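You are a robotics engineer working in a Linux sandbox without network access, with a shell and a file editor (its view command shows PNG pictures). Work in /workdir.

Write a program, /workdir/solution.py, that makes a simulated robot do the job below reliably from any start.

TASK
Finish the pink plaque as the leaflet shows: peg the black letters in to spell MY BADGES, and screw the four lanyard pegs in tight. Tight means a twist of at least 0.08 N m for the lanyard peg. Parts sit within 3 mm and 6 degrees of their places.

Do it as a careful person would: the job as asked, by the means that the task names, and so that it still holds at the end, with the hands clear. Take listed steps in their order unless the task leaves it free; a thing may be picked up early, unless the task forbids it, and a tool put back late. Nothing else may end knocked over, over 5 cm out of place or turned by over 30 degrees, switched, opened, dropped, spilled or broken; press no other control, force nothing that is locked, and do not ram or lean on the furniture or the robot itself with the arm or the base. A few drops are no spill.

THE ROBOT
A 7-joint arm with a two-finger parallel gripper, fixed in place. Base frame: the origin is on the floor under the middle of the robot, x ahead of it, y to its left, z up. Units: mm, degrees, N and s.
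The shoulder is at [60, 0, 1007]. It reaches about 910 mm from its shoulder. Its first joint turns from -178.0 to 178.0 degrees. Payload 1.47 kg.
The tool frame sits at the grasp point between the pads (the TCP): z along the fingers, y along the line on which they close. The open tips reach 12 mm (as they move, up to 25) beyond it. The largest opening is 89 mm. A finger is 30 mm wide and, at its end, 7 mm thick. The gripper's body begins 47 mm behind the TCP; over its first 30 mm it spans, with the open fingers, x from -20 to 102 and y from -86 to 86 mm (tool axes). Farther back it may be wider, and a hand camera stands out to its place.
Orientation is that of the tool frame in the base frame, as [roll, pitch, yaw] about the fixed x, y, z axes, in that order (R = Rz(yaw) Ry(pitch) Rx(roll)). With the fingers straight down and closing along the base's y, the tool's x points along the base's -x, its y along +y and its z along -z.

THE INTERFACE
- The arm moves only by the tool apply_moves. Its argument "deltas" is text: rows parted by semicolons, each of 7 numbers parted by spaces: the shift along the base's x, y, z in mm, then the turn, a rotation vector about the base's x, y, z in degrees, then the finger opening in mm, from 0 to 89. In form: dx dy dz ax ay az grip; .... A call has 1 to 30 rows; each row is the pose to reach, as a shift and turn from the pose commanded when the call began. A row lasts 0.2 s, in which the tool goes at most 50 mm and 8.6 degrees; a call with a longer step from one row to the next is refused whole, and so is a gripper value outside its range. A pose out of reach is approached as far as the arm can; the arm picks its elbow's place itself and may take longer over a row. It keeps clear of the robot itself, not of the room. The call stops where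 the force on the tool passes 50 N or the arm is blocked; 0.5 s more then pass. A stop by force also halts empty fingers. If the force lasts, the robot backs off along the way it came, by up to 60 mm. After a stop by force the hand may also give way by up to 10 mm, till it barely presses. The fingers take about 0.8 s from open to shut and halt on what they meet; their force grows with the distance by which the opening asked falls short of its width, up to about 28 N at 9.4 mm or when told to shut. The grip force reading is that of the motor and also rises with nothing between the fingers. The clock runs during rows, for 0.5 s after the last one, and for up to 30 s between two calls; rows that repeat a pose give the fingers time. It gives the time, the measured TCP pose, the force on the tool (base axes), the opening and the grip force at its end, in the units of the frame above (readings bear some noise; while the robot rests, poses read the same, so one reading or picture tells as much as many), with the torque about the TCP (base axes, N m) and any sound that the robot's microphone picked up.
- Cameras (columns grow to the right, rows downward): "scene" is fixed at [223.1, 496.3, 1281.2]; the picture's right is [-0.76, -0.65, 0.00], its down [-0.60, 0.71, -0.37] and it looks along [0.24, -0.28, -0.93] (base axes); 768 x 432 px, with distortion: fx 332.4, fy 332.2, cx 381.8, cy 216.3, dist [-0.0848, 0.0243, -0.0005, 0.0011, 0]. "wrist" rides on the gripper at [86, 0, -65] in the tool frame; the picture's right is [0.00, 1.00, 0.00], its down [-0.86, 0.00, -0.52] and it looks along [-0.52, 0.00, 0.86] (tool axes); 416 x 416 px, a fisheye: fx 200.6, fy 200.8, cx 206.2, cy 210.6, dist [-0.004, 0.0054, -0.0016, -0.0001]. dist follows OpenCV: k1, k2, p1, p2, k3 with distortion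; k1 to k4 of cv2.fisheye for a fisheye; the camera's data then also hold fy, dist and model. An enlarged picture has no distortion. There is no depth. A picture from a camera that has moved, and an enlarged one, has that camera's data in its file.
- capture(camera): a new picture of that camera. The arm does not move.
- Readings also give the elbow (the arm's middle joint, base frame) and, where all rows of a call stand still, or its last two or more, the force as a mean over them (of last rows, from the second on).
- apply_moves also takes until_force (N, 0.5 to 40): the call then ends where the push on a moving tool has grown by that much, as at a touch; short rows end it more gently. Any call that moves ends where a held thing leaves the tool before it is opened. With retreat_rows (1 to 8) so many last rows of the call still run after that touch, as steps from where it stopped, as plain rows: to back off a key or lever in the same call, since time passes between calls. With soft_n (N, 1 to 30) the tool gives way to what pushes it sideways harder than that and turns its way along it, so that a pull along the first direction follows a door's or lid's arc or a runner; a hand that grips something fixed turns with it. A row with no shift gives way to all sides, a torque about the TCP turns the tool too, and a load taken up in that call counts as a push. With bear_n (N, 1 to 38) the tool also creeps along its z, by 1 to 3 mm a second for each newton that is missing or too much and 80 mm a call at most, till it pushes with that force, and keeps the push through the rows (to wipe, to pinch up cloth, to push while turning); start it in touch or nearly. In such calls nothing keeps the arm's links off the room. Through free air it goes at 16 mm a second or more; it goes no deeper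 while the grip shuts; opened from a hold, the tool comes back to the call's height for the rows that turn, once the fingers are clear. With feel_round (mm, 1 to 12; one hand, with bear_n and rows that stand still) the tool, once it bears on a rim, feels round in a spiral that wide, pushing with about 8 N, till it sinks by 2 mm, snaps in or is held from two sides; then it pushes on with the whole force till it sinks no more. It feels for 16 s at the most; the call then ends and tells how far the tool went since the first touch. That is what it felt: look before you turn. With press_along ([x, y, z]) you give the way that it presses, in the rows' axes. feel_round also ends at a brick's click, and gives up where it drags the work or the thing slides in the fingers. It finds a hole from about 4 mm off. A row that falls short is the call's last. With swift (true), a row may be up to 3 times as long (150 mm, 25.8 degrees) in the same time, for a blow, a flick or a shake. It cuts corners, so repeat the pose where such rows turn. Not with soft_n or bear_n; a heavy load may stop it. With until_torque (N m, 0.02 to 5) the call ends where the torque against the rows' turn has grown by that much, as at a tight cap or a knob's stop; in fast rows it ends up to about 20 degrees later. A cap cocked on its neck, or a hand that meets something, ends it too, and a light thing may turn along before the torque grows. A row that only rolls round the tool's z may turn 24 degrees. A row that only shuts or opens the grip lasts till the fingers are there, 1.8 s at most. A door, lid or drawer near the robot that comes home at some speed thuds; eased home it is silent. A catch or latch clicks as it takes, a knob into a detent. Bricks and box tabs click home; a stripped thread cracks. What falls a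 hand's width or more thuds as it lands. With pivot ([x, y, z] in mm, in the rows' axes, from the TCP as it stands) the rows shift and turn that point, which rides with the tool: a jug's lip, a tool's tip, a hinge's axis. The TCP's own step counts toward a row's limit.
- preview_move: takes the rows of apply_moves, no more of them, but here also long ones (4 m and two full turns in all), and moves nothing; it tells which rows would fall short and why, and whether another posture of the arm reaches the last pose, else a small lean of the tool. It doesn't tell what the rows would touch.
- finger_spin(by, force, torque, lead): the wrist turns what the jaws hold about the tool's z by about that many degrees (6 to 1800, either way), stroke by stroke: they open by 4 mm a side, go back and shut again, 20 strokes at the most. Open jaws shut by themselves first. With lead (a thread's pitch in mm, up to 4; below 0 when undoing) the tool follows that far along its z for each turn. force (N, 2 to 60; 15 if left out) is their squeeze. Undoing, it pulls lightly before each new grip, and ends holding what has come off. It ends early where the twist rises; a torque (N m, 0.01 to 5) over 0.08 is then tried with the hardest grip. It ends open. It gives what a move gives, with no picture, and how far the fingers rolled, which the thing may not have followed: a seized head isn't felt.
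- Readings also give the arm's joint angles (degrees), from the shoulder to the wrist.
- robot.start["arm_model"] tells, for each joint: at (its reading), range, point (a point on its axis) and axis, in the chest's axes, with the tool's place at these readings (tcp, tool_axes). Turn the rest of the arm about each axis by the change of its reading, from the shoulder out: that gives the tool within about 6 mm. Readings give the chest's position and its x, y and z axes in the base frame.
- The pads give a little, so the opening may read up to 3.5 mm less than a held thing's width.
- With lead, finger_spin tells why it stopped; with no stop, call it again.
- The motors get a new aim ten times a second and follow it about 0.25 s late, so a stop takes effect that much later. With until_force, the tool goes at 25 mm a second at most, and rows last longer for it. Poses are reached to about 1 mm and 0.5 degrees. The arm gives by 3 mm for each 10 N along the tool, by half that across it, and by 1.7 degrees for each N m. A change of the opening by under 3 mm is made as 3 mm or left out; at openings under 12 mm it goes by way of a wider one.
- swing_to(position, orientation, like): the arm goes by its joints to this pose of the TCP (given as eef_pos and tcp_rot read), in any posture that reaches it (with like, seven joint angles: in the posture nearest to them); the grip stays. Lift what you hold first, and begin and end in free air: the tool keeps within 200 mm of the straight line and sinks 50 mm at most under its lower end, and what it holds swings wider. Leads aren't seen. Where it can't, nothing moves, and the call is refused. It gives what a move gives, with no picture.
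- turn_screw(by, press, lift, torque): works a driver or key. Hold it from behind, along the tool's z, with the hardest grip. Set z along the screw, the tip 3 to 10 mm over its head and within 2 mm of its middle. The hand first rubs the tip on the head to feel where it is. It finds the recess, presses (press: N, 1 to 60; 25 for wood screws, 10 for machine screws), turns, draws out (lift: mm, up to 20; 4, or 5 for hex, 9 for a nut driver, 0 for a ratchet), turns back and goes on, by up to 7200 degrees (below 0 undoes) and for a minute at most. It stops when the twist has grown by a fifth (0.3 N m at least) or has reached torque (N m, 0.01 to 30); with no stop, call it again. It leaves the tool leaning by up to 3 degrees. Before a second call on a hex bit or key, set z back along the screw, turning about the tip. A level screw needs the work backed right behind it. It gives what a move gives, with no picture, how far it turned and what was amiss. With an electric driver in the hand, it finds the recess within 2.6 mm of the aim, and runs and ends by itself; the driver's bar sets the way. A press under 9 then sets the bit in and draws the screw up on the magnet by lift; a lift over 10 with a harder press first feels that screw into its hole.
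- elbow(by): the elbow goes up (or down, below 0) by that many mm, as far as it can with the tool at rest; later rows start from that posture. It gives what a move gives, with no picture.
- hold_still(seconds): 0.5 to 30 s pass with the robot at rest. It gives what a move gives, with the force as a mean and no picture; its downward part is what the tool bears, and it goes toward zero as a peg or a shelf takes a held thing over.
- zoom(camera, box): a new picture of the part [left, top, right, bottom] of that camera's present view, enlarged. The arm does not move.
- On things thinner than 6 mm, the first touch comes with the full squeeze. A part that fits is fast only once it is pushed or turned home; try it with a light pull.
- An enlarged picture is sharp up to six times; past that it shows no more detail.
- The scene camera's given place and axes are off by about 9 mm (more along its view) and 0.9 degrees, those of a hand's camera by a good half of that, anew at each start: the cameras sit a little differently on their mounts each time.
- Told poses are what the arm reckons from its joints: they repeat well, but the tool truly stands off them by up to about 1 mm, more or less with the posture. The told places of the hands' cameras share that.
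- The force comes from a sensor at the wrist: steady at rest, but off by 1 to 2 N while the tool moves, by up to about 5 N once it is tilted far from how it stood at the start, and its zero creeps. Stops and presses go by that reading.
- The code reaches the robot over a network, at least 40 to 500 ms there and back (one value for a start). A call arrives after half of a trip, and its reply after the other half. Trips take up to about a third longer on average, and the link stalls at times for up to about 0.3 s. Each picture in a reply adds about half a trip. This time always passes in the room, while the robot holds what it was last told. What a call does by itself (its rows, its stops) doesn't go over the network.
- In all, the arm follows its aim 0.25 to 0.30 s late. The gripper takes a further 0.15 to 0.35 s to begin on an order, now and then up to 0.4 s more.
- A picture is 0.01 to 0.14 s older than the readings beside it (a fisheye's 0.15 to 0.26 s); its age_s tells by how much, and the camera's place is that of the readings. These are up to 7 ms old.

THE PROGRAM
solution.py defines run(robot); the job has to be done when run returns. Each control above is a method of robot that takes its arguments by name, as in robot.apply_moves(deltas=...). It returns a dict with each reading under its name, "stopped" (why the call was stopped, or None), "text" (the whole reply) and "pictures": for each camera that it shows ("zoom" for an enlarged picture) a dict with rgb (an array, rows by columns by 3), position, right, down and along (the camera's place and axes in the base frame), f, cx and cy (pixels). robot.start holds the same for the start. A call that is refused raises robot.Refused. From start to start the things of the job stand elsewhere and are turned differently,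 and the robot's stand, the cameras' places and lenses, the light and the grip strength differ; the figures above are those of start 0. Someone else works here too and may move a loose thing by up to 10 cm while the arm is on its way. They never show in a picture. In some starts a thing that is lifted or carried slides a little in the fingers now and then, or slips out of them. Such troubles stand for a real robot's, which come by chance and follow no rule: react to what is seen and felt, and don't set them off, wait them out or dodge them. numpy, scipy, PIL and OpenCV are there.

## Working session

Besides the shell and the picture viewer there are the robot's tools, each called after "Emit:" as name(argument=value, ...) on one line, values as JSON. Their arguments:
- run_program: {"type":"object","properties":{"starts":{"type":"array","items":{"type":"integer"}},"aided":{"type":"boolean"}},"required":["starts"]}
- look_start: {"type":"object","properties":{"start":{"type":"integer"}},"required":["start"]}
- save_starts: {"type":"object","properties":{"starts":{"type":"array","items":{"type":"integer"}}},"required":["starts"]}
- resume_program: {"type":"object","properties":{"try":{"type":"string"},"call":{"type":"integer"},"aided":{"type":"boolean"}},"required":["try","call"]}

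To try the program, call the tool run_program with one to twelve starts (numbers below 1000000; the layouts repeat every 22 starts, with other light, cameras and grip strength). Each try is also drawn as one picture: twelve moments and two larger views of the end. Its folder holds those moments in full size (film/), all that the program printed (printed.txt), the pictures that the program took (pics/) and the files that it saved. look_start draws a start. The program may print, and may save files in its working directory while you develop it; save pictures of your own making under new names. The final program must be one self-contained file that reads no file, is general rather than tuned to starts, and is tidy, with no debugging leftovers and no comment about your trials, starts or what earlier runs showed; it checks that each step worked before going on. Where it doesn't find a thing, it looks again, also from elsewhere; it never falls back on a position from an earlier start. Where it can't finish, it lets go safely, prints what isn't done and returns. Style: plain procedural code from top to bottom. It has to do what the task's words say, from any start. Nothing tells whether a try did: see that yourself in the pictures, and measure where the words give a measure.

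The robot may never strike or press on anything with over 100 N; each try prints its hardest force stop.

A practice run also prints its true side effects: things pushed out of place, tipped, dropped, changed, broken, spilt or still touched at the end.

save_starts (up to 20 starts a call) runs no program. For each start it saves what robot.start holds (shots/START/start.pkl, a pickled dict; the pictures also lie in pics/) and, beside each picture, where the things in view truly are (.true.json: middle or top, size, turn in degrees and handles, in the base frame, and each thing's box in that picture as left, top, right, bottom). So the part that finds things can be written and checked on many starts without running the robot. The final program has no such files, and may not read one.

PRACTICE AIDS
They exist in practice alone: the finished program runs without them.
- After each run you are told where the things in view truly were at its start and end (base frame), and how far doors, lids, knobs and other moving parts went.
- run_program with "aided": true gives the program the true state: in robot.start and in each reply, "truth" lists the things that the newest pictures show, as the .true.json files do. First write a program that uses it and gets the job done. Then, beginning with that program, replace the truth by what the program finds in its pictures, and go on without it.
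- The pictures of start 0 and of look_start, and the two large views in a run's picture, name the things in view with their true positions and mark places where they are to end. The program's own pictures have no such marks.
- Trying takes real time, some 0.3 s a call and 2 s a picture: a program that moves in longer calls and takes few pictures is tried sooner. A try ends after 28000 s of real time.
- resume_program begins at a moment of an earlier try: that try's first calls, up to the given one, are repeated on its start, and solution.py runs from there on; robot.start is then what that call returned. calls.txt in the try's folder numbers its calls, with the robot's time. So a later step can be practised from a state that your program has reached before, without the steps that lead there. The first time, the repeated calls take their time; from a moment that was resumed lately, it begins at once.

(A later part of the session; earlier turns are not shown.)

```bash
cd /workdir && cat src/b_shapes.py src/e_see.py src/f_find.py
```

```text
# ---------------------------------------------------------------- shapes of the parts

GRID = 0.25


def stroke_distance(strokes, P):
    start, along = strokes[:, :2], strokes[:, 2:4] - strokes[:, :2]
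    w = P[:, None] - start
    t = np.clip((w * along).sum(-1) / np.maximum((along ** 2).sum(-1), 1e-9), 0, 1)
    return (norm(w - t[..., None] * along) - strokes[:, 4]).min(1)


def letter_shape(name):
    strokes = np.array([(*a, *b, radius) for lines, radius in zip(GLYPHS[name], (STROKE, SERIF))
                        for line in lines for a, b in zip(line, line[1:])], float)
    g = np.arange(-45, 45.01, GRID)
    solid = np.array([stroke_distance(strokes, np.column_stack([g, np.full(len(g), y)])) < 0 for y in g])
    loops = cv2.findContours(solid.astype(np.uint8), cv2.RETR_LIST, cv2.CHAIN_APPROX_NONE)[0]
    rim = np.vstack([loop[::2, 0] for loop in loops]) * GRID - 45
    for _ in range(3):
        d = stroke_distance(strokes, rim)
        normals = unit(np.column_stack([stroke_distance(strokes, rim + e) - d for e in 1e-3 * np.eye(2)]))
        rim = rim - d[:, None] * normals
    face = np.argwhere(solid[::12, ::12])[:, ::-1] * 12 * GRID - 45
    cloud = np.vstack([np.column_stack([rim[::4], np.full(len(rim[::4]), z)]) for z in (0, 4, 8, THICK)]
                      + [np.column_stack([face, np.full(len(face), THICK)])])
    middle = np.append((rim.min(0) + rim.max(0)) / 2, THICK / 2)
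    return SimpleNamespace(name=name, solid=solid, rim=rim, normals=normals, cloud=cloud, middle=middle)


def peg_shape():
    sides = unit(np.diff(PEG_PROFILE, axis=0)) @ [[0, 1], [-1, 0]]
    flanks = np.array([(*(a + t * (b - a)), *side) for a, b, side in zip(PEG_PROFILE, PEG_PROFILE[1:], sides)
                       for t in np.linspace(0, 1, int(norm(b - a) / 0.7) + 2)[1:-1]])
    ridges = np.array([(*corner, angle, heading(above), heading(below))
                       for corner, below, above in zip(PEG_PROFILE[1:], sides, sides[1:]) for angle in range(0, 360, 5)])
    rings = [(h, np.interp(h, *PEG_PROFILE[1:].T)) for h in (0, 3, 8, 14, 20, 24, 27, 31, 34, 37, 40, 41.5)]
    cloud = np.array([about_z(a) @ (r, 0, h) for h, r in rings + [(-4, 3), (-STUD, 3)] for a in range(0, 360, 20)])
    return SimpleNamespace(name=PEG, flanks=flanks, ridges=ridges, cloud=cloud, middle=np.array([0, 0, 24.0]))


SHAPES = {name: letter_shape(name) for name in GLYPHS}
SHAPES[PEG] = peg_shape()


def contains(shape, X):
    z = X[..., 2]
    if shape.name == PEG:
        return (z > 0) & (np.hypot(X[..., 0], X[..., 1]) < np.interp(z, *PEG_PROFILE[1:].T))
    cell = np.clip(np.rint((X[..., :2] + 45) / GRID).astype(int), 0, len(shape.solid) - 1)
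    return (z > 0.3) & (z < THICK - 0.5) & shape.solid[cell[..., 1], cell[..., 0]]


def rays_meet(shape, eye, X):
    """Whether the lines from eye through the points X meet the shape (all in its frame)."""
    d = unit(X - eye)
    if shape.name == PEG:
        t = (d @ (shape.middle - eye))[:, None] + np.linspace(-26, 26, 36)
    else:
        t = (np.linspace(0.4, THICK - 0.6, 8) - eye[2]) / np.where(abs(d[:, 2:]) < 1e-3, 1e-3, d[:, 2:])
    return contains(shape, eye + t[..., None] * d[:, None]).any(1)


def peg_outline(shape, eye):
    h, r, nh, nr = shape.flanks.T
    c = (r + nh * (h - eye[2]) / np.maximum(nr, 1e-6)) / max(norm(eye[:2]), 1e-6)
    seen = abs(c) < 1
    a = np.radians(heading(eye)) + np.concatenate([np.arccos(c[seen]), -np.arccos(c[seen])])
    h, r, nh, nr = np.tile(shape.flanks[seen].T, 2)
    X, out = np.column_stack([r * np.cos(a), r * np.sin(a), h]), np.column_stack([nr * np.cos(a), nr * np.sin(a), nh])
    h, r, a, above, below = shape.ridges.T
    radial = np.column_stack([np.cos(np.radians(a)), np.sin(np.radians(a)), 0 * a])
    ridge = r[:, None] * radial + h[:, None] * UP
    across = unit(np.cross(np.cross(UP, radial), ridge - eye))
    across *= np.sign(dot(across, radial))[:, None]
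    seen = (above < angle_between(UP, across)) & (angle_between(UP, across) < below)
    return np.vstack([X, ridge[seen]]), np.vstack([out, across[seen]])


def letter_outline(shape, eye):
    rim, n = shape.rim, shape.normals
    flat = np.column_stack([n, np.zeros(len(n))])
    out = unit(np.cross(np.cross(UP, flat), np.column_stack([rim, np.full(len(rim), THICK / 2)]) - eye))
    out *= np.sign(dot(out, flat))[:, None]
    bevels = np.array([(-0.7, THICK), (0, THICK - 0.7), (0, 0.5), (-0.5, 0)])
    inset, z = bevels[(np.column_stack([dot(out, flat), out[:, 2]]) @ bevels.T).argmax(1)].T
    edge_on = np.flatnonzero(abs(dot(unit(rim - eye[:2]), n)) < 0.07)[:30]
    walls = [np.column_stack([rim[edge_on], np.full(len(edge_on), height)]) for height in (2, 6, 10)]
    return np.vstack([np.column_stack([rim + inset[:, None] * n, z])] + walls), np.vstack([out] + 3 * [flat[edge_on]])


def outline(shape, eye, every=1):
    """Points of the shape's outline as seen from eye, with the outward direction at each."""
    X, out = (v[::every] for v in (peg_outline if shape.name == PEG else letter_outline)(shape, eye))
    # Narrow gaps lie in shadow and show no edge.
    free = ~np.any([rays_meet(shape, eye, X + gap * out) for gap in (0.4, 1.5, 4, 7)], axis=0)
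    return X[free], out[free]


# ---------------------------------------------------------------- pictures


def mount_camera(S, view):
    """Sets a wrist view's true pose from the tool's pose and the measured mounting."""
    R, p = view.tool
    view.pose = R @ CAMERA_AXES @ turn(S.mount[3:]), p + R @ (CAMERA_AT + S.mount[:3])
    return view


def make_view(picture):
    rgb = np.asarray(picture["rgb"], np.float32)
    axes = np.array([picture["right"], picture["down"], picture["along"]], float).T
    # Wood and pink paint score high in `warm`; the black parts score low even where they shine.
    warm = cv2.GaussianBlur(rgb[..., 0] - 0.7 * rgb[..., 1:].min(2), (0, 0), 0.7)
    grey = rgb @ np.float32([0.3, 0.59, 0.11])
    return SimpleNamespace(rgb=rgb, grey=grey, bright=np.percentile(grey, 85),
                           warm=warm / max(np.percentile(warm, 85), 30), f=float(picture["f"]),
                           centre=np.array([picture["cx"], picture["cy"]], float),
                           pose=(Rotation.from_matrix(axes).as_matrix(), np.array(picture["position"], float)),
                           tool=None, opening=None)


def look(S, target, radius):
    """An enlarged wrist picture of a disc round the target."""
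    lens = S.robot.start["pictures"]["wrist"]
    rim = about_z(np.arange(0, 360, 15))[:, :, 0] * radius + target
    d = to_local(mount_camera(S, SimpleNamespace(tool=(S.R, S.p))).pose, np.vstack([rim - 15 * UP, rim + 15 * UP]))
    slopes = np.clip(d[:, :2] / np.maximum(d[:, 2:], 1), -1.5, 1.5)
    half = max(np.ptp(slopes, axis=0).max() / 2, 0.17)
    corners = (slopes.min(0) + slopes.max(0)) / 2 + half * np.array([(-1, -1), (-1, 1), (1, -1), (1, 1)])
    x, y = np.sort(lens["f"] * np.arctan(norm(corners))[:, None] * unit(corners) + (lens["cx"], lens["cy"]), axis=0).T
    box = np.clip([x[1], y[1], x[2], y[2]], 0, lens["rgb"].shape[1::-1] * 2)
    if min(box[2:] - box[:2]) < 15:
        raise Setback("a place is out of the camera's sight")
    reply = S.robot.zoom(camera="wrist", box=box.tolist())
    view = make_view(reply["pictures"]["zoom"])
    view.tool, view.opening, view.target = (view.pose[0] @ CAMERA_AXES.T, S.p), S.width, target
    return mount_camera(S, view)


def project(view, X):
    Y = to_local(view.pose, X)
    return Y[..., :2] / np.maximum(Y[..., 2:], 1e-3) * view.f + view.centre


def onto_plane(view, pixels, z):
    R, eye = view.pose
    d = np.column_stack([(pixels - view.centre) / view.f, np.ones(len(pixels))]) @ R.T
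    return eye + d * ((z - eye[2]) / np.minimum(d[:, 2], -1e-3))[:, None]


def sample(image, pixels):
    pixels = np.clip(pixels, -9, 9999).astype(np.float32)
    return cv2.remap(image, pixels[..., 0], pixels[..., 1], cv2.INTER_LINEAR, borderMode=cv2.BORDER_REPLICATE)


def in_sight(view, X):
    """Whether points lie inside the picture and not in line with the fingers."""
    pixels = project(view, X)
    seen = np.all((pixels > 2) & (pixels < np.array(view.grey.shape[::-1]) - 3), axis=-1)
    if view.tool is None:
        return seen
    if not hasattr(view, "fingers"):
        view.fingers = np.zeros(view.grey.shape, np.uint8)
        corners = [np.column_stack(combinations(*box.T + [-1.2, 1.2])) for box in [*FINGER, BODY[0]]]
        for box in [*on_fingers(np.vstack(corners[:3]), np.float64(view.opening)).reshape(6, 8, 3), corners[3]]:
            corners = project(view, to_world(view.tool, box))
            cv2.fillConvexPoly(view.fingers, cv2.convexHull(np.int32(np.clip(corners, -1e5, 1e5))), 1)
    cell = np.clip(pixels, 0, np.array(view.grey.shape[::-1]) - 1).astype(int)
    return seen & (view.fingers[cell[..., 1], cell[..., 0]] == 0)


def plan_grid(centre, half, cell):
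    """A level square grid of points round a centre."""
    g = np.arange(-half, half + cell / 2, cell)
    x, y = np.meshgrid(g, g)
    return np.stack([x, y, 0 * x], -1) + centre


# ---------------------------------------------------------------- fitting shapes to pictures


def edge_offsets(view, X, out, reach):
    """How far outward of each point the picture turns from black to background, and if it does."""
    pixel = norm(X.mean(0) - view.pose[1]) / view.f
    step = max(reach / 14, pixel / 2)
    k = max(2, int(round(1.6 * pixel / step)))
    n = int(np.ceil(reach / step)) + k
    s = np.arange(-n, n + 1) * step
    pixels = project(view, X[:, None] + s[:, None] * out[:, None])
    warm, grey = sample(view.warm, pixels), sample(view.grey, pixels)
    inner, outer = warm[:, :-2 * k], warm[:, 2 * k:]
    rise = np.log((grey[:, 2 * k:] + 12) / (grey[:, :-2 * k] + 12))
    onto_bench = (outer > 0.17) & (outer > 1.4 * inner + 0.05) & (rise > 0.3)
    edge = (inner < 0.42) & (onto_bench | (grey[:, 2 * k:] > 0.55 * view.bright) & (rise > 0.75))
    strength = np.where(edge, np.minimum(rise, 1.2) * (1 - 0.6 * abs(s[k:-k]) / s[-k - 1]), 0)
    around = strength.argmax(1)[:, None] + np.arange(-k, 3 * k)
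    around = np.clip(around, 0, len(s) - 2)
    slope = np.take_along_axis(np.diff(grey ** 1.6, axis=1), around, 1)
    slope = np.maximum(slope - 0.35 * slope.max(1, keepdims=True), 0) + 1e-9
    return (slope * (s[around] + step / 2)).sum(1) / slope.sum(1), edge.any(1)


def fit_shape(shape, pose, views, reaches=(5, 4, 3, 2, 1.5, 1, 0.7, 0.7), every=1, others=(), stiff=0.0):
    """Draws the shape's outline onto the edges in the views, but not where it runs into other parts.

    With stiff, it turns only as far as the edges clearly ask. Returns the pose and the share of the
    outline that then lies on an edge."""
    share, start, spring = 0.0, pose[0], np.diag([0, 0, 0, stiff, stiff, stiff])
    for reach in reaches:
        rows, offsets, close, total = [], [], 0, 0
        for view in views:
            X, out = outline(shape, to_local(pose, view.pose[1]), every)
            seen = in_sight(view, to_world(pose, X)) & in_sight(view, to_world(pose, X + reach * out))
            for other in others:
                beside = to_local(other.pose, to_world(pose, X + 1.5 * out))
                seen &= ~rays_meet(other.shape, to_local(other.pose, view.pose[1]), beside)
            if seen.sum() < 8:
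                continue
            X, out = X[seen], out[seen]
            offset, found = edge_offsets(view, to_world(pose, X), out @ pose[0].T, reach)
            rows.append(np.hstack([out, np.cross(X - shape.middle, out) / 25])[found])
            offsets.append(offset[found])
            close += (found & (abs(offset) < 0.15 + 0.5 * norm(pose[1] - view.pose[1]) / view.f)).sum()
            total += len(X)
        if sum(map(len, offsets)) < 15:
            return pose, 0.0
        J, e, x = np.vstack(rows), np.concatenate(offsets), np.zeros(6)
        back = spring @ np.append(STILL, 25 * np.radians(turn_of(pose[0].T @ start)))
        for _ in range(4):
            w = 1 / (1 + ((e - J @ x) / (0.25 * reach)) ** 2)
            damping = (0.0005 * reach ** 2 * w.sum() + 0.01) * np.eye(6)
            x = np.linalg.solve((J.T * w) @ J + damping + spring, J.T @ (w * e) + back)
        spin = turn(np.degrees(x[3:] / 25))
        pose, share = compose(pose, (spin, x[:3] + shape.middle - spin @ shape.middle)), close / total
    return pose, share


# ---------------------------------------------------------------- the plaque


def pinkness(rgb):
    r, g, b = np.moveaxis(np.float32(rgb), -1, 0)
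    return 1.5 * (r + b - 2 * g) / (r + g + b + 30) * ((r > 60) & (b > 0.5 * r) & (r > g))


def pink_mask(view):
    return pinkness(cv2.GaussianBlur(view.rgb, (0, 0), 1)) > 0.075


def round_spots(strength, where, grid, cell):
    """The middles and diameters of the round spots in a map."""
    labels, _ = ndimage.label(ndimage.binary_fill_holes(strength > 1))
    for k, box in enumerate(ndimage.find_objects(labels), 1):
        box = tuple(slice(max(s.start - 4, 0), s.stop + 4) for s in box)
        blob = labels[box] == k
        if not 5 < blob.sum() * cell ** 2 < 160:
            continue
        near = ndimage.binary_dilation(blob, iterations=3)
        if not where[box][near].all():
            continue
        peak = min(np.percentile(strength[box][blob], 90), 3.0)
        weight = np.where(ndimage.binary_erosion(blob, iterations=3), 1, np.clip(3 * strength[box] / peak - 1, 0, 1))[near]
        X = grid[box][near]
        narrow, wide = 4 * np.sqrt(np.maximum(np.linalg.eigvalsh(np.cov(X[:, :2].T, aweights=weight)), 0))
        if wide < 1.6 * narrow:
            yield np.average(X, axis=0, weights=weight), (narrow + wide) / 2


def plan_picture(view, centre, radius, cell):
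    """The view laid on a level grid: the grid, its colours, the colours round about, and what is in sight."""
    grid = plan_grid(centre, radius, cell)
    rgb = sample(cv2.GaussianBlur(view.rgb, (0, 0), 0.5), project(view, grid))
    return grid, rgb, np.float32(cv2.medianBlur(np.uint8(rgb), 2 * int(11 / cell) + 1)), in_sight(view, grid)


def find_marks(view, centre, radius):
    """The places, at the centre's height, of the holes and brass inserts in a pink face."""
    grid, rgb, paint, seen = plan_picture(view, centre, radius, 0.45)
    dark = 1 - rgb[..., 0] / (paint[..., 0] + 1)
    pale = 1 - pinkness(rgb) / np.maximum(pinkness(paint), 0.04)
    pink = seen & (pinkness(paint) > 0.045)
    inserts = [X for X, size in round_spots(np.maximum(dark, pale) / 0.45, pink, grid, 0.45) if 7.5 < size < 13]
    holes = [X for X, size in round_spots(dark / 0.3, pink, grid, 0.45)
             if 3.5 < size < 7.5 and all(norm(X - insert) > 8 for insert in inserts)]
    return np.array(holes + inserts).reshape(-1, 3)


def level_fit(pattern, points):
    """The level pose that takes the pattern's points nearest to the given ones."""
    a, b = pattern[:, :2] - pattern[:, :2].mean(0), points[:, :2] - points[:, :2].mean(0)
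    R = about_z(np.degrees(np.arctan2((a[:, 0] * b[:, 1] - a[:, 1] * b[:, 0]).sum(), (a * b).sum())))
    return R, np.append(points[:, :2].mean(0) - R[:2, :2] @ pattern[:, :2].mean(0), points[:, 2].mean())


def match_pattern(pattern, points, tolerance, near=None, within=(40, 10)):
    """The level pose that lays most of the pattern on the points, with the pairs (point, pattern).

    With near, only poses within so many mm and degrees of that one count."""
    best, pairs, score = None, np.zeros((0, 2), int), 0
    tree = cKDTree(pattern[:, :2])
    spans = norm(pattern[:, None, :2] - pattern[:, :2])
    for i, j in zip(*np.triu_indices(len(points), 1)):
        span = norm(points[i, :2] - points[j, :2])
        for a, b in np.argwhere((abs(spans - span) < tolerance + 0.03 * span) & (20 < spans) & (spans < 240)):
            pose = level_fit(pattern[[a, b]], points[[i, j]])
            if near is not None and (norm((pose[1] - near[1])[:2]) > within[0]
                                     or angle_between(pose[0][:, 0], near[0][:, 0]) > within[1]):
                continue
            for gate in (2 * tolerance, tolerance):
                d, nearest = tree.query(to_local(pose, points)[:, :2])
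                hit = np.flatnonzero(d < gate)
                if len(hit) >= 2:
                    pose = level_fit(pattern[nearest[hit]], points[hit])
            value = (1 - (d[hit] / tolerance) ** 2 / 2).sum()
            if value > score and len(hit) >= 2:
                best, pairs, score = pose, np.column_stack([hit, nearest[hit]]), value
        if len(pairs) >= max(6, 0.7 * len(points)):
            break
    return best, pairs


def calibrate(S, sightings):
    """Finds the camera's mounting and the plaque's pose from marks seen in several views."""
    R0, t0 = S.plaque
    count = 2 * sum(len(marks) for _, marks, _ in sightings)

    def residuals(x):
        S.mount, S.plaque = x[:6], (about_z(x[9]) @ R0, t0 + x[6:9])
        wobble, errors = x[10:].reshape(-1, 6), []
        for (view, marks, pixels), w in zip(sightings, wobble):
            R, eye = mount_camera(S, view).pose
            view.pose = turn(w[3:]) @ R, eye + w[:3]
            errors.append((project(view, to_world(S.plaque, MARKS[marks])) - pixels).ravel() / 0.15)
        return np.concatenate(errors + [(wobble / np.repeat([0.2, 0.03], 3)).ravel(), x[:6] / np.repeat([8, 1], 3)])

    x, errors = gauss_newton(residuals, np.concatenate([S.mount, np.zeros(4 + 6 * len(sightings))]), count)
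    return np.percentile(abs(errors), 80) < 3 and abs(x[10:].reshape(-1, 6)[:, :3]).max() < 1.2


# ---------------------------------------------------------------- finding the plaque


def pink_slab(view, z):
    """The rough pose of the pink patch that is most like the plaque in size, or None."""
    labels, count = ndimage.label(ndimage.binary_opening(pink_mask(view)))
    best, least = None, 450
    for k in 1 + np.flatnonzero(np.bincount(labels.ravel())[1:] > 300):
        X = onto_plane(view, np.argwhere(labels == k)[:, ::-1], z)
        middle, sides, angle = cv2.minAreaRect(np.float32(X[:, :2]))
        misfit = abs(max(sides) - PLAQUE_SIZE[0]) + 3 * abs(min(sides) - PLAQUE_SIZE[1])
        if misfit < least and 300 < norm(middle - SHOULDER[:2]) < 900:
            best, least = (about_z(angle + 90 * (sides[1] > sides[0])), np.append(middle, z)), misfit
    return best


def set_bench(S):
    """The bench's frame: x along the plaque and y away from the robot."""
    R, t = S.plaque
    S.bench = R @ about_z(0 if R[:, 1] @ outward(t) > 0 else 180), t - PLAQUE_SIZE[2] * UP
    S.table = S.bench[1][2]


def on_bench(S, along, across, height=0.0):
    return to_world(S.bench, np.array([along, across, height], float))


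def find_plaque(S):
    """Finds the plaque from high up, then its marks from nearer."""
    z = BENCH_HEIGHT + PLAQUE_SIZE[2]
    rows, columns = S.robot.start["pictures"]["scene"]["rgb"].shape[:2]
    hint = pink_slab(make_view(S.robot.zoom(camera="scene", box=[0, 0, columns, rows])["pictures"]["zoom"]), z)
    ahead = heading(outward(S.p if hint is None else hint[1]))
    for side in (0, -30, 30, -55, 55):
        out = about_z(ahead + side)[:, 0]
        target = SHOULDER * LEVEL + 570 * out + z * UP
        S.plaque = S.bench = None
        aim(S, chart(S), target, target - 160 * out + 330 * UP)
        S.plaque = pink_slab(look(S, target, 330), z)
        if S.plaque is None:
            continue
        set_bench(S)
        for along in (0, -90, 90):
            target = on_bench(S, along, 0, PLAQUE_SIZE[2])
            aim(S, chart(S), target, on_bench(S, along, -50, 250))
            pose, pairs = match_pattern(MARKS, find_marks(look(S, target, 130), target, 150), 3.5)
            if len(pairs) >= 7:
                S.plaque = pose
                return set_bench(S)
    raise Setback("the plaque was not found")


def measure_camera(S):
    """Looks at the plaque's marks with the hand turned several ways, to learn how the camera sits."""
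    nearest = np.clip(to_local(S.bench, SHOULDER)[0], -80, 80)
    room, views = chart(S), []
    for along, across, height, spin, pitch in ((0, -50, 220, -145, 0), (0, -30, 190, -80, 24), (-40, -20, 250, -70, -15),
                                               (40, 0, 200, 0, -10), (-20, -30, 240, 80, 24), (0, -50, 210, 145, 0)):
        target = on_bench(S, nearest + along, 0, PLAQUE_SIZE[2])
        aim(S, room, target, on_bench(S, nearest + along, across, height), [spin], [0], [pitch])
        views.append((look(S, target, 120), target))
    for tolerance in (3.5, 1.5):
        sightings = []
        for view, target in views:
            X = find_marks(mount_camera(S, view), target * LEVEL + S.plaque[1] * UP, 135)
            pairs = match_pattern(MARKS, X, tolerance, S.plaque)[1]
            if len(pairs) >= 4:
                sightings.append((view, pairs[:, 1], project(view, X[pairs[:, 0]])))
        agreed = len(sightings) >= 3 and calibrate(S, sightings)
    if len(sightings) < 5 or not agreed:
        S.mount = np.zeros(6)
        raise Setback("the views of the plaque do not agree")
    set_bench(S)
```

```bash
cd /workdir && cat src/g_survey.py
```

```text
# ---------------------------------------------------------------- finding the parts

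CELL = 1.5


def middle_of(part):
    return to_world(part.pose, part.shape.middle)


def all_but(parts, *left_out):
    return [part for part in parts if not any(part is other for other in left_out)]


def dowel_places(part):
    return to_world(part.pose, np.array([(x, y, 0.0) for x, y in DOWELS.get(part.shape.name, [(0, 0)])]))


def resting_poses(shape):
    """The ways in which a part may rest: its orientation and the usual heights of its middle."""
    if shape.name == PEG:
        return [(about_z(yaw) @ turn([0, 82, 0]), (12, 29)) for yaw in range(0, 360, 10)] + [(np.eye(3), (40, 48))]
    line = unit(np.append(np.subtract(*DOWELS[shape.name]), 0))
    return [(about_z(yaw) @ turn(tilt * line), (14, 22, 30)) for yaw in range(0, 360, 10) for tilt in (-26, -13, 0, 13, 26)]


RESTING = {name: resting_poses(shape) for name, shape in SHAPES.items()}


def silhouette(shape, pose, view, grid):
    return rays_meet(shape, to_local(pose, view.pose[1]), to_local(pose, grid.reshape(-1, 3))).reshape(grid.shape[:2])


def blackness(S, view, grid):
    """1 where something black lies on the bench, 0 where not, and 0.5 where the view cannot tell."""
    r, _, b = np.moveaxis(view.rgb, -1, 0)
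    bench = ndimage.binary_opening((view.warm > 0.5) & (b < 0.75 * r) | pink_mask(view), iterations=2)
    hull = np.zeros(bench.shape, np.float32)
    if bench.sum() > 50:
        cv2.fillConvexPoly(hull, cv2.convexHull(np.int32(np.argwhere(bench)[:, ::-1])), 1)
    black = np.clip((0.36 - view.warm) / 0.1, 0, 1) * (view.grey < 0.6 * view.bright)
    pixels = project(view, grid)
    return np.float32(np.where(in_sight(view, grid) & (sample(hull, pixels) > 0.5), sample(np.float32(black), pixels), 0.5))


def on_leaflet(S, view, X):
    """Whether the view shows the leaflet in the direction of the points."""
    path = X + np.linspace(0, 0.8, 12)[:, None, None] * (view.pose[1] - X)
    return (leaflet_top(S, path) > path[..., 2] + 25).any(0)


def unexplained(S, view, grid):
    """Where the view shows something black and thick that is none of the known parts."""
    known = np.zeros(grid.shape[:2], np.uint8)
    for part in S.parts:
        near = norm(grid - onto_plane(view, project(view, middle_of(part)[None]), grid[0, 0, 2])) < 48
        known[near] |= silhouette(part.shape, part.pose, view, grid[near][None])[0]
    black = (blackness(S, view, grid) > 0.6) & (cv2.dilate(known, disc(2)) == 0)
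    black[black] = ~on_leaflet(S, view, grid[black])
    return cv2.morphologyEx(np.uint8(black), cv2.MORPH_OPEN, disc(2))


def in_line(shape, R, view, X, z):
    """The pose with its middle at height z on the line from the camera through X."""
    eye = view.pose[1]
    return R, eye + (X - eye) * (z - eye[2]) / (X[2] - eye[2]) - R @ shape.middle


def guesses(S, view, spot, shapes):
    """The shapes and poses whose silhouettes best match what is black near the spot."""
    grid, patch, found = plan_grid(spot, 36, CELL), blackness(S, view, plan_grid(spot, 60, CELL)), []
    for shape in shapes:
        for R, heights in RESTING[shape.name]:
            z = S.table + np.array(heights)
            inside = np.uint8(silhouette(shape, in_line(shape, R, view, spot, z[0]), view, grid))
            ring = cv2.dilate(inside, disc(2)) - inside
            match = cv2.matchTemplate(patch, np.float32(inside / inside.sum() - ring / ring.sum()), cv2.TM_CCORR)
            _, score, _, place = cv2.minMaxLoc(match)
            found.append((score, shape, in_line(shape, R, view, spot + np.append(np.array(place) * CELL - 24, 0), z[0]), z))
    return [guess for guess in sorted(found, key=lambda guess: -guess[0])[:6] if guess[0] > 0.45]


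def best_views(views, X, least=0.5):
    """The three views that show the place round X most fully, sharply and from above."""
    ring, shown = about_z(np.arange(0, 360, 20))[:, :, 0] * 28 + X, []
    for view in views:
        share, line = in_sight(view, ring).mean(), view.pose[1] - X
        if share > least:
            shown.append((share ** 3 * view.f * line[2] ** 2 / norm(line) ** 3, view))
    return [view for _, view in sorted(shown, key=lambda s: -s[0])[:3]]


def identify(S, view, spot, views):
    """The part that lies at a black spot in the view, or None."""
    best, sure = None, {part.shape.name for part in S.parts if part.seat is not None or part.score > 1.6} - {PEG}
    for match, shape, pose, levels in guesses(S, view, spot, [SHAPES[name] for name in SHAPES if name not in sure]):
        rough = fit_shape(shape, pose, [view], (3, 2, 1.5), 2)[0]
        for z in levels:
            pose = in_line(shape, rough[0], view, to_world(rough, shape.middle), z)
            pose, share = fit_shape(shape, pose, best_views(views, to_world(pose, shape.middle)), (4, 3, 2, 1.2, 0.8), 2)
            part = SimpleNamespace(shape=shape, pose=pose, score=share + match, seat=None)
            if share > 0.45 and part.score > (best.score if best else 1.1) and 5 < middle_of(part)[2] - S.table < 56:
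                best = part
    return best


def find_parts(S, views):
    """Adds the parts that the views show to the known ones."""
    for view in views:
        grid = plan_grid(view.target * LEVEL + (S.table + 16) * UP, 210, CELL)
        untried = cv2.blur(np.float32(in_sight(view, grid)), (37, 37)) > 0.8
        for _ in range(12):
            density = cv2.GaussianBlur(np.float32(unexplained(S, view, grid)), (0, 0), 8) * untried
            if density.max() < 0.15:
                break
            spot = grid[np.unravel_index(density.argmax(), density.shape)]
            untried &= norm(grid - spot) > 24
            part = identify(S, (best_views(views, spot) + [view])[0], spot, views)
            if part is None:
                continue
            rivals = [other for other in S.parts if norm(middle_of(other) - middle_of(part)) < 18
                      or other.shape is part.shape and part.shape.name != PEG]
            if all(other.seat is None and other.score < part.score for other in rivals):
                S.parts = all_but(S.parts, *rivals) + [part]


def find_racks(S, views):
    """Finds the drying strip and block by their holes and by the parts that stand in them."""
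    top, holes = S.table + STRIP_SIZE[2], []
    for part in S.parts:
        if part.pose[0][2, 2] > 0.995 and abs(part.pose[1][2] - top) < 2.5 and part.seat is None:
            holes += list(dowel_places(part))
    for view in views:
        grid, rgb, around, seen = plan_picture(view, view.target * LEVEL + top * UP, 180, 0.6)
        wood = seen & (around[..., 2] < 0.85 * around[..., 1]) & (around[..., 1] > 0.7 * around[..., 0])
        for X, size in round_spots((1 - rgb[..., 1] / (around[..., 1] + 1)) / 0.25, wood, grid, 0.6):
            if 5 < size < 9.5 and all(norm((X - other) * LEVEL) > 5 for other in holes):
                holes.append(X)
    holes = np.array(holes).reshape(-1, 3) * LEVEL + top * UP
    for name, size, pattern, least in (("strip", STRIP_SIZE, STRIP_HOLES, 6), ("block", BLOCK_SIZE, BLOCK_HOLES, 3)):
        pose, pairs = match_pattern(pattern, holes, 2.0)
        if len(pairs) >= least:
            S.racks[name] = pose, rectangle(size)
            holes = holes[(abs(to_local(pose, holes)[:, :2]) > size[:2] / 2).any(1)]


def find_clutter(S, views):
    """Notes pink things other than the plaque as obstacles."""
    S.clutter = []
    for view in views:
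        grid = plan_grid(view.target * LEVEL + (S.table + 18) * UP, 180, CELL)
        pink = (sample(np.float32(pink_mask(view)), project(view, grid)) > 0.5) & in_sight(view, grid)
        pink &= (abs(to_local(S.plaque, grid)[..., :2]) > PLAQUE_SIZE[:2] / 2 + 22).any(-1)
        pink[pink] = ~on_leaflet(S, view, grid[pink])
        pink = cv2.morphologyEx(cv2.morphologyEx(np.uint8(pink), cv2.MORPH_OPEN, disc(2)), cv2.MORPH_CLOSE, disc(7))
        S.clutter.append(grid[pink > 0] + 2 * UP)


def find_leaflet(S, views):
    """Finds the leaflet as the place behind the plaque where no view shows the bench's wood."""
    grid, tint = to_world(S.bench, plan_grid(STILL, 800, 4)[120:340]), 0
    for view in views:
        r, g, b = np.moveaxis(sample(view.rgb, project(view, grid)), -1, 0)
        tint = np.maximum(tint, in_sight(view, grid) * (g - b) / (r + 20))
    wood = np.float32(ndimage.binary_opening(tint > 0.55 * np.median(tint[15:60, 130:270])))
    S.leaflet, best = None, 0.55
    for yaw in range(-26, 27, 2):
        x, y, _ = np.moveaxis(plan_grid(STILL, 300, 4)[20:-45] @ about_z(yaw), -1, 0)
        beyond = np.maximum(abs(x) - LEAFLET_SIZE[0] / 2, -y - LEAFLET_SIZE[1] / 2)
        inside, around = (beyond < 0) & (y < -40), (beyond >= 0) & (beyond < 24) & (y < -40)
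        match = cv2.matchTemplate(wood[70:], np.float32(around / around.sum() - 4 * inside / inside.sum()), cv2.TM_CCORR)
        _, score, _, (column, row) = cv2.minMaxLoc(match)
        if score > best:
            S.leaflet, best = (S.bench[0] @ about_z(yaw), grid[70 + row + 55, column + 75]), score


# ---------------------------------------------------------------- keeping track of things


def refit(S, part, pose, views):
    """Fits a known part anew from pose; an S is nearly the same upside down, so both ways are tried."""
    others = all_but(S.parts, part)
    fit = fit_shape(part.shape, pose, views, others=others, stiff=0.4 * (part is S.load))
    if part.shape.name == "S" and part is not S.load:
        other = fit_shape(part.shape, compose(fit[0], (about_z(180), STILL)), views, others=others)
        fit = other if other[1] > fit[1] + 0.04 else fit
    return fit


def is_known(S, part):
    return any(part is other for other in S.parts)


def refresh(S, parts, views):
    """Fits the parts to the views that show them, and forgets those that are no longer there."""
    for part in parts:
        shown = best_views(views, middle_of(part))
        if shown:
            pose, share = refit(S, part, part.pose, shown)
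            if share > 0.45:
                part.pose = pose
            else:
                S.parts = all_but(S.parts, part)


def seat_error(S, part, seat):
    """How far the part is off the seat: sideways, upward and in degrees."""
    R, t = compose(invert(S.plaque), part.pose)
    return norm((t - seat)[:2]), t[2], angle_between(R[:, 2], UP) if part.shape.name == PEG else norm(turn_of(R))


def assign_seats(S):
    """Notes which parts are in their holes."""
    for part in S.parts:
        peg, part.seat = part.shape.name == PEG, None
        for k, (name, seat) in enumerate(JOBS):
            if name == part.shape.name and np.all(np.array(seat_error(S, part, seat)) < ((4, 9, 9) if peg else (2.5, 6, 9))):
                part.seat = k


def move_plaque(S, pose):
    for part in S.parts:
        if part.seat is not None:
            part.pose = compose(compose(pose, invert(S.plaque)), part.pose)
    S.plaque = pose


def track_plaque(S, view, doubt):
    """Follows the plaque, which may be off by doubt, by its free marks; counts those that match and those that do not."""
    found = find_marks(view, view.target * LEVEL + S.plaque[1] * UP, 150)
    found = found[(abs(to_local(S.plaque, found)[:, :2]) < (225, 58)).all(1)]
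    off, marks = cKDTree(to_world(S.plaque, MARKS)[:, :2]).query(found[:, :2])
    near = off < 2 + 2 * doubt
    if near.sum() <= (~near).sum():
        return near.sum(), (~near).sum()
    pixels, marks = project(view, found[near]), MARKS[marks[near]]
    middle = to_world(S.plaque, marks).mean(0)

    def moved(x):
        return compose((about_z(x[3]), middle + x[:3] - about_z(x[3]) @ middle), S.plaque)

    def residuals(x):
        errors = (project(view, to_world(moved(x), marks)) - pixels).ravel() / 0.25
        return np.concatenate([errors, x / (doubt, doubt, 0.5, doubt / 4)])

    move_plaque(S, moved(gauss_newton(residuals, np.zeros(4), pixels.size)[0]))
    return near.sum(), (~near).sum()


def place_plaque(S, views):
    """Finds the plaque anew by its marks and by the parts that stand in it."""
    points = [X for part in S.parts for X in dowel_places(part)
              if part.pose[0][2, 2] > 0.99 and -1.5 < part.pose[1][2] - S.plaque[1][2] < (8 if part.shape.name == PEG else 3)]
    for view in views:
        points += [X for X in find_marks(view, view.target * LEVEL + S.plaque[1] * UP, 150) if all(norm(X - Y) > 6 for Y in points)]
    pose, matched = match_pattern(MARKS, np.reshape(points, (-1, 3)) * LEVEL + S.plaque[1] * UP, 2.5)
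    if len(matched) >= 8:
        S.plaque = pose
    assign_seats(S)


def survey(S, stations):
    """Looks at places on the bench from above and notes what lies there; returns the views."""
    room, views = chart(S), []
    set_grip(S, 89)
    for along, across in stations:
        try:
            aim(S, room, on_bench(S, along, across), on_bench(S, along, min(across - 40, 20), 240))
            views.append(look(S, on_bench(S, along, across), 165))
        except Setback as trouble:
            print(f"One place was not looked at: {trouble}.")
    if len(views) >= 10:
        find_leaflet(S, views)
    refresh(S, S.parts, views)
    find_parts(S, views)
    place_plaque(S, views)
    S.surveys += 1
    return views


def survey_bench(S):
    """Looks over the whole bench, from other places each time."""
    shift = (0, 80, -40, 40, -80)[S.surveys % 5]
    views = survey(S, [(along - shift, -175) for along in range(-480, 481, 160)]
                   + [(along + shift, 25) for along in range(480, -481, -160)])
    find_racks(S, views)
    find_clutter(S, views)


def survey_round(S, X):
    survey(S, to_local(S.bench, X)[:2] + about_z(np.arange(0, 360, 90) + 35 * S.surveys)[:, :2, 0] * 75)


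def survey_plaque(S):
    survey(S, [to_local(S.bench, to_world(S.plaque, np.array([x, 0, 0])))[:2] for x in (210, 70, -70, -210)])


def look_at_seat(S, seat):
    """Makes sure of the plaque's place at a seat, since the work shifts it a little."""
    target = to_world(S.plaque, seat)
    set_grip(S, 89)
    aim(S, chart(S), target, target + S.bench[0] @ (0, -30, 180))
    matched, stray = track_plaque(S, look(S, target, 100), 3)
    if matched <= stray:
        survey_plaque(S)
```

```bash
cd /workdir && cat src/h_plan.py exp/dev.py tv.sh
```

```text
# ---------------------------------------------------------------- planning grasps

PICK_GAP, RELEASE_GAP, SPARE_GAP = 3.5, 2.5, 3.0  # between a pad and the part
LAST_RESORT = 100  # the cost of a grasp that only serves to get a part out of a corner


def grasp_axes(closing, pitch):
    """The tool's orientation over a part, closing along a level direction and pitched about it."""
    y = about_z(closing)[:, :, 0]
    z = turn(y * pitch[:, None]) @ -UP
    return np.stack([np.cross(y, z), y, z], -1)


def pairs(first, second):
    return (grid.ravel() for grid in np.meshgrid(first, second, indexing="ij"))


def grasp_set(R, tips, width, cost):
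    return SimpleNamespace(tool=(R, tips - R[:, :, 2] * fingertip(width)[:, None]), width=width, cost=cost)


def letter_grasps(shape):
    """Tool poses in the letter's frame at which the pads meet walls that face each other."""
    closing, side, pitch, depth = combinations(range(0, 360, 5), range(-30, 31, 3), range(-48, 49, 8), (-1.5, 2.5, 4.5, 6.5))
    R = grasp_axes(closing, pitch)
    across = np.cross(R[:, :, 1], -UP)
    tips = shape.middle * LEVEL + side[:, None] * across + (depth + 15 * abs(np.sin(np.radians(pitch))))[:, None] * UP
    hull = cv2.convexHull(np.float32(shape.rim))[:, 0]
    outer = np.flatnonzero([cv2.pointPolygonTest(hull, tuple(X), True) < 5 for X in shape.rim.tolist()])[::2]
    wall = np.column_stack([shape.rim[outer], np.full(len(outer), THICK - 0.7)])
    x, y, z = (R[:, :, k] @ wall.T - dot(R[:, :, k], tips)[:, None] for k in range(3))
    reached = (abs(x) < 17.5 + 9 * abs(np.sin(np.radians(pitch)))[:, None]) & (z < 1)
    firm = (abs(x) < 12.5) & (z < -4) & (abs(R[:, :2, 1] @ shape.normals[outer].T) > 0.92)
    low, high = np.where(reached, y, 99).min(1), np.where(reached, y, -99).max(1)
    along = across @ (wall - shape.middle).T
    (a0, a1), (b0, b1) = ((np.where(touch, along, 99).min(1), np.where(touch, along, -99).max(1))
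                          for touch in (firm & (y < low[:, None] + 0.4), firm & (y > high[:, None] - 0.4)))
    width, skew = high - low, np.maximum(a0 - b1, b0 - a1)
    good = (skew < 0.15 * width) & (a0 <= a1) & (b0 <= b1) & (width > 20)
    off_middle = np.maximum.reduce([np.maximum(a0, b0), -np.minimum(a1, b1), 0 * a0])
    cost = np.maximum(skew, -6) / 4 + off_middle / 12 + (pitch / 25) ** 2 + abs(depth - 2.5) / 4 + abs(side) / 40
    tips += R[:, :, 1] * ((low + high) / 2)[:, None]
    # For a letter at the edge of the arm's reach, the hand may also lean a little across the pads.
    k, roll = pairs(np.flatnonzero(good), (0, -10, 10))
    k, roll = (v[(roll == 0) | (depth[k] == 4.5)] for v in (k, roll))
    lean = abs(np.sin(np.radians(roll)))
    return grasp_set(R[k] @ turn(np.outer(roll, [1, 0, 0])), tips[k] - (lean * width[k] / 2)[:, None] * UP,
                     width[k] + lean * THICK, cost[k] + abs(roll) / 2)


def peg_grasps():
    """Tool poses in the peg's frame: across its head, or else end to end or by the top of the head."""
    closing, pitch, side, depth = combinations(range(0, 360, 10), range(-110, 111, 5), (-7, 0, 7), (4.5, 7.5))
    R = grasp_axes(closing, pitch)
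    across = (R, HEAD * UP + R[:, :, 0] * side[:, None] + R[:, :, 2] * depth[:, None], np.full(len(R), 25.9),
              abs(side) / 14 + (7.5 - depth) / 4 + abs(pitch) / 90)
    closing, flip, skew, roll, side = combinations(range(0, 360, 10), (-90, 90), range(-24, 25, 12), (-8, 0, 8), (-8, -4, 0, 4, 8))
    R = grasp_axes(closing, 0 * flip + 90) @ about_z(flip + skew) @ turn(np.outer(roll, [1, 0, 0]))
    lengthwise = (R, 17 * UP + R[:, :, 0] * side[:, None] + 5 * R[:, :, 2], np.full(len(R), 50.0),
                  3 + abs(side) / 6 + abs(skew) / 12 + abs(roll) / 8)
    closing, pitch, side, depth = combinations(range(0, 360, 10), (-97, -82, 82, 97), (-7, 0, 7), (1, -3.5, -4.5, -5.5))
    R = grasp_axes(closing, pitch)
    shallow = (R, HEAD * UP + R[:, :, 0] * side[:, None] + R[:, :, 2] * depth[:, None], np.full(len(R), 25.0),
               LAST_RESORT + abs(side) / 7 - depth)
    return grasp_set(*(np.concatenate(kinds) for kinds in zip(across, lengthwise, shallow)))


GRASPS = {name: letter_grasps(SHAPES[name]) for name in GLYPHS}
GRASPS[PEG] = peg_grasps()


def way_in(R):
    """The direction from which the hand comes: the steepest one along the pads."""
    y = R[..., 1]
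    return unit(UP - y * y[..., 2:])


def fits(room, tool, width, gap):
    """Whether the hand has room to come in with this gap and to shut."""
    before = shifted(tool, 10 * way_in(tool[0]))
    return np.minimum.reduce([hand_room(room, tool, width), hand_room(room, tool, width + 2 * gap),
                              hand_room(room, before, width + 2 * gap)]) > 0


def effort(room, tool, width, gap, cost, enough=150):
    """Adds to the cost how awkward each tool pose is, and makes it infinite where the pose will not do.

    The poses are tried from the cheapest on, till there are enough good ones."""
    strain = np.maximum(joints_for(tool)[1], joints_for(shifted(tool, 40 * way_in(tool[0])))[1])
    tips = headroom(room.tight, tool, on_fingers(np.array([(-15, 7, 0), (15, 7, 0.0)]), width + 2 * gap))
    cost = np.where((strain < 1) & (tips > 0), cost + 2 * strain ** 2 + (angle_between(tool[0][..., 2], -UP) / 40) ** 2, np.inf)
    order, total = np.argsort(cost)[:np.isfinite(cost).sum()], np.full(len(cost), np.inf)
    for k in np.array_split(order, len(order) // 200 + 1):
        k = k[fits(room, some(tool, k), width[k], gap)]
        total[k] = cost[k] + 1.5 * ~fits(room, some(tool, k), width[k], gap + SPARE_GAP)
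        if np.isfinite(total).sum() >= enough:
            break
    return total


def cheapest(cost, most):
    return np.argsort(cost)[:min(most, np.isfinite(cost).sum())]


def goals(S, part, seat):
    """The poses in which the part is let go at its seat; a peg may be turned any way."""
    if part.shape.name == PEG:
        R = about_z(np.arange(0, 360, 10))
        return compose(S.plaque, (R, np.tile(seat + UNSCREWED * UP, (len(R), 1))))
    return compose(S.plaque, (np.eye(3)[None], seat[None]))


def plan_move(room, grasps, pose, targets, cost):
    """The best grasp of a part at pose with which it can be let go at one of the targets, or None."""
    cost = effort(room, compose(pose, grasps.tool), grasps.width, PICK_GAP, cost, 4000 // len(targets[0]))
    g, t = pairs(cheapest(cost, 20000 // len(targets[0])), np.arange(len(targets[0])))
    cost = effort(room, compose(some(targets, t), some(grasps.tool, g)), grasps.width[g], RELEASE_GAP, cost[g])
    for k in cheapest(cost, 1):
        return SimpleNamespace(index=g[k], grasp=some(grasps.tool, g[k]), width=grasps.width[g[k]],
                               target=some(targets, t[k]), cost=cost[k])
    return None


def laid_poses(S, room, shape):
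    """Poses in which the part could be laid down for a while on a free place of the plaque or the strip."""
    spots = [to_world(S.plaque, np.array([x, y, 0.0])) for y in (-30, 0, 20) for x in range(-190, 191, 20)]
    holes = [to_world(S.plaque, MARKS)]
    if "strip" in S.racks:
        spots += [to_world(S.racks["strip"][0], np.array([x, 0, 0.0])) for x in range(-240, 241, 20)]
        holes.append(S.racks["strip"][0][1] + STRIP_HOLES @ S.racks["strip"][0][0][:, :2].T)
    free = []
    for spot in sorted(spots, key=lambda X: abs(norm((X - SHOULDER) * LEVEL) - 520)):
        if room.wide[chart_cells(plan_grid(spot, 30, 6))].max() < spot[2] + 4 and all(norm(spot - X) > 45 for X in free):
            free.append(spot)
    spot, yaw = pairs(np.arange(len(free[:6])), np.arange(0, 360, 15))
    R = about_z(yaw) @ turn([0, 82 * (shape.name == PEG), 0])
    t = np.reshape(free, (-1, 3))[spot] - R @ shape.middle + (11.6 if shape.name == PEG else DOWEL + THICK / 2) * UP
    clear = np.ones(len(t), bool)
    for x, y in DOWELS.get(shape.name, []):
        clear &= cKDTree(np.vstack(holes)[:, :2]).query((R @ (x, y, 0) + t)[:, :2])[0] > 8
    return R[clear], t[clear]


def plan_detour(S, room, part, targets, cost, final_cost):
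    """The best move to a place from which the part can then be taken to one of the targets, or None."""
    grasps, laid = GRASPS[part.shape.name], laid_poses(S, room, part.shape)
    if not len(laid[0]):
        return None
    R = laid[0][0] @ grasps.tool[0]
    g, t = pairs(np.flatnonzero((R[:, 2, 2] < -0.75) & (abs(R[:, 2, 1]) < 0.1)), np.arange(0, len(targets[0]), 2))
    at_seat = effort(room, compose(some(targets, t), some(grasps.tool, g)), grasps.width[g], RELEASE_GAP, final_cost[g], 2000)
    good = cheapest(at_seat, 2000)
    good = good[np.unique(g[good], return_index=True)[1]]
    k, t = pairs(good[::len(good) // 150 + 1], np.arange(len(laid[0])))
    onward = effort(room, compose(some(laid, t), some(grasps.tool, g[k])), grasps.width[g[k]], PICK_GAP, at_seat[k], 4000)
    onward = onward.reshape(-1, len(laid[0])).min(0, initial=np.inf)
    for most in (12, 100) * bool(np.isfinite(onward).any()):
        move = plan_move(room, grasps, part.pose, some(laid, cheapest(onward, most)), cost)
        if move is not None:
            return move
    return None


def plan(S, part, seat):
    """How to take the part to its seat, or else to a place from which it can be taken there; or None."""
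    grasps, targets, room = GRASPS[part.shape.name], goals(S, part, seat), chart(S, part)
    cost = grasps.cost + S.shunned.get(part.shape.name, 0)
    seen = cost
    if part.shape.name == PEG:
        axis = part.pose[0][:, 2]
        if axis[2] < 0.9:
            across = unit(np.cross(UP, axis))
            part.pose = np.column_stack([np.cross(across, axis), across, axis]), part.pose[1]
        # Seen end on, a peg's head hides its stud from the camera.
        sight = angle_between(HEAD * UP - compose(grasps.tool, (np.eye(3), CAMERA_AT))[1], -UP)
        seen = np.where((sight > 21) & (cost < LAST_RESORT - 5), cost + np.maximum(40 - sight, 0) / 12, np.inf)
    direct = plan_move(room, grasps, part.pose, targets, seen)
    move = direct or plan_detour(S, room, part, targets, cost, seen)
    if move is not None:
        move.part, move.final = part, move is direct
    return move


# ---- dev wrappers
import pickle, time, faulthandler, sys, traceback
faulthandler.dump_traceback_later(12000, exit=True, file=open('watchdog.txt','w'))
LOG=[]; T0=time.time(); TR=open('trace.txt','w',buffering=1); G=globals(); CUR={}
def tr(*a):
    S=CUR.get('S'); print(f"[{S.reply['clock']:.0f}s #{len(LOG)} c{CUR.get('n',0)}]" if S else '',*a,file=TR)
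def r1(v,n=1): return np.round(np.array(v,float),n).tolist()
_print=print
def wrapfn(name,before=None,after=None):
    f=G[name]
    def g(*a,**k):
        x=before(*a,**k) if before else None
        r=f(*a,**k)
        if after: after(r,x,*a,**k)
        return r
    G[name]=g
def _look(v,x,S,target,radius): LOG.append(dict(rgb=v.rgb.astype(np.uint8),f=v.f,centre=v.centre,tool=v.tool,opening=v.opening,target=target,tag=sys._getframe(2).f_code.co_name,mount=S.mount.copy(),plaque=S.plaque,fits=[]))
wrapfn('look',None,_look)
def _note(S,reply): CUR['S']=S; CUR['n']=CUR.get('n',0)+1; S.reply=reply
def _note2(r,x,S,reply):
    if reply.get('stopped') and ('force' not in reply['stopped'] and 'push' not in reply['stopped']): tr('  stopped:',reply['stopped'])
    for l in str(reply.get('text','')).splitlines():
        if any(w in l.lower() for w in ('sound','heard','thud','crack','click','left the','slip')): tr('  SOUND',l[:200])
wrapfn('note',_note,_note2)
def _refit(r,x,S,part,pose,views):
    if LOG: LOG[-1]['fits'].append((part.shape.name,r[0],r[1])); LOG[-1].setdefault('from',pose)
    if sys._getframe(3).f_code.co_name!='survey' or r[1]<0.6: tr('   fit',part.shape.name[0],round(r[1],2),'d',r1(to_world(r[0],part.shape.middle)-to_world(pose,part.shape.middle)),'ang',r1(norm(turn_of(r[0][0]@pose[0].T))))
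wrapfn('refit',None,_refit)
def _mv(m,x,S,name,seat):
    R=m.grasp[0]; T=compose(m.part.pose,m.grasp); tr('MOVE',name,'final' if m.final else 'DETOUR','at',r1(middle_of(m.part),0),'tilt',r1(angle_between(m.part.pose[0][:,2],UP),0),'cost',r1(m.cost),'w',r1(m.width),'theta',r1(heading(R[:,1]),0),'pitch',r1(np.degrees(np.arctan2(R[2,0],-R[2,2])),0),'roll',r1(np.degrees(np.arcsin(R[2,1])),0),'q',r1(joints_for(T)[0],0))
wrapfn('choose_move',None,_mv)
wrapfn('pick_up',None,lambda r,x,S,m: tr('  picked',r,'w',S.width,'of',r1(m.width)))
wrapfn('touch_down',None,lambda r,x,S,seat,o: tr('  touch',r1(o),'->',r1(r,2),'F',r1(S.force)))
wrapfn('track_plaque',lambda S,v,d:S.plaque,lambda r,x,S,v,d: tr('   plaque',r1(to_world(S.plaque,to_local(x,v.target))-v.target,2),r1(turn_of(S.plaque[0]@x[0].T)[2],2),'none' if x is S.plaque else '',int(r[0]),int(r[1]),'doubt',d))
wrapfn('check_letter',None,lambda r,x,S,p,seat: tr('  OK',p.shape.name,r1(seat_error(S,p,seat))))
wrapfn('screw_in',None,lambda r,x,S,p,seat: tr('  OK peg'))
def _sv(r,x,S,st):
    tr('SURVEY',len(st),''.join(sorted(p.shape.name[0]+('*' if p.seat is not None else '') for p in S.parts)),list(S.racks),S.leaflet is not None,r1(S.plaque[1]))
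    pickle.dump({k:v for k,v in vars(S).items() if k not in('robot','reply','parts','load')}|dict(parts=[(p.shape.name,p.pose,p.seat) for p in S.parts]),open(f'state{S.surveys}.pkl','wb'))
wrapfn('survey',None,_sv)
wrapfn('measure_camera',None,lambda r,x,S: tr('mount',r1(S.mount,2),r1(S.plaque[1])))
def print(*a,**k):
    if k.get('file') is None: tr('PRINT',*a)
    _print(*a,**k)
def _gl(r,x,S,p,*a,**k):
    if not r and sys._getframe(2).f_code.co_name not in ('touch_down','lay_down'): tr('  STOP in',sys._getframe(2).f_code.co_name,'short by',r1(S.p-p),'F',r1(S.force))
wrapfn('glide',None,_gl)
_run=run
def run(robot):
    try: _run(robot)
    except BaseException: tr(traceback.format_exc()); raise
    finally: pickle.dump((LOG,{}),open('log.pkl','wb')); tr('real',round(time.time()-T0))
#!/bin/bash
# condensed view of traces: only the unusual lines
for d in "$@"; do echo "== $d $(tail -1 runs/$d/trace.txt)"; awk '/STOP|PRINT|SOUND|Trace|Error|File|picked False|DETOUR/ {print; next} /SURVEY/ {if (n++ || $6!="ABDEGMSYllll" || $0 !~ /strip., .block.. True/) print; next} /stopped:/ && !/twist/ {print} /touch \[/ && !/\[0.0, 0.0, 0.0\]/ {split($0,a,/[\[,]/); if (a[3]^2+a[4]^2<20) print} / plaque \[/ {split($0,a,/[\[,]/); if (a[3]^2+a[4]^2>2.5) print}' runs/$d/trace.txt | grep -v "SURVEY 4 A\*B\*D\*E\*G\*M\*S\*Y\*l\*l\*l\*l\* \|All letters" | cut -c1-165; done
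```

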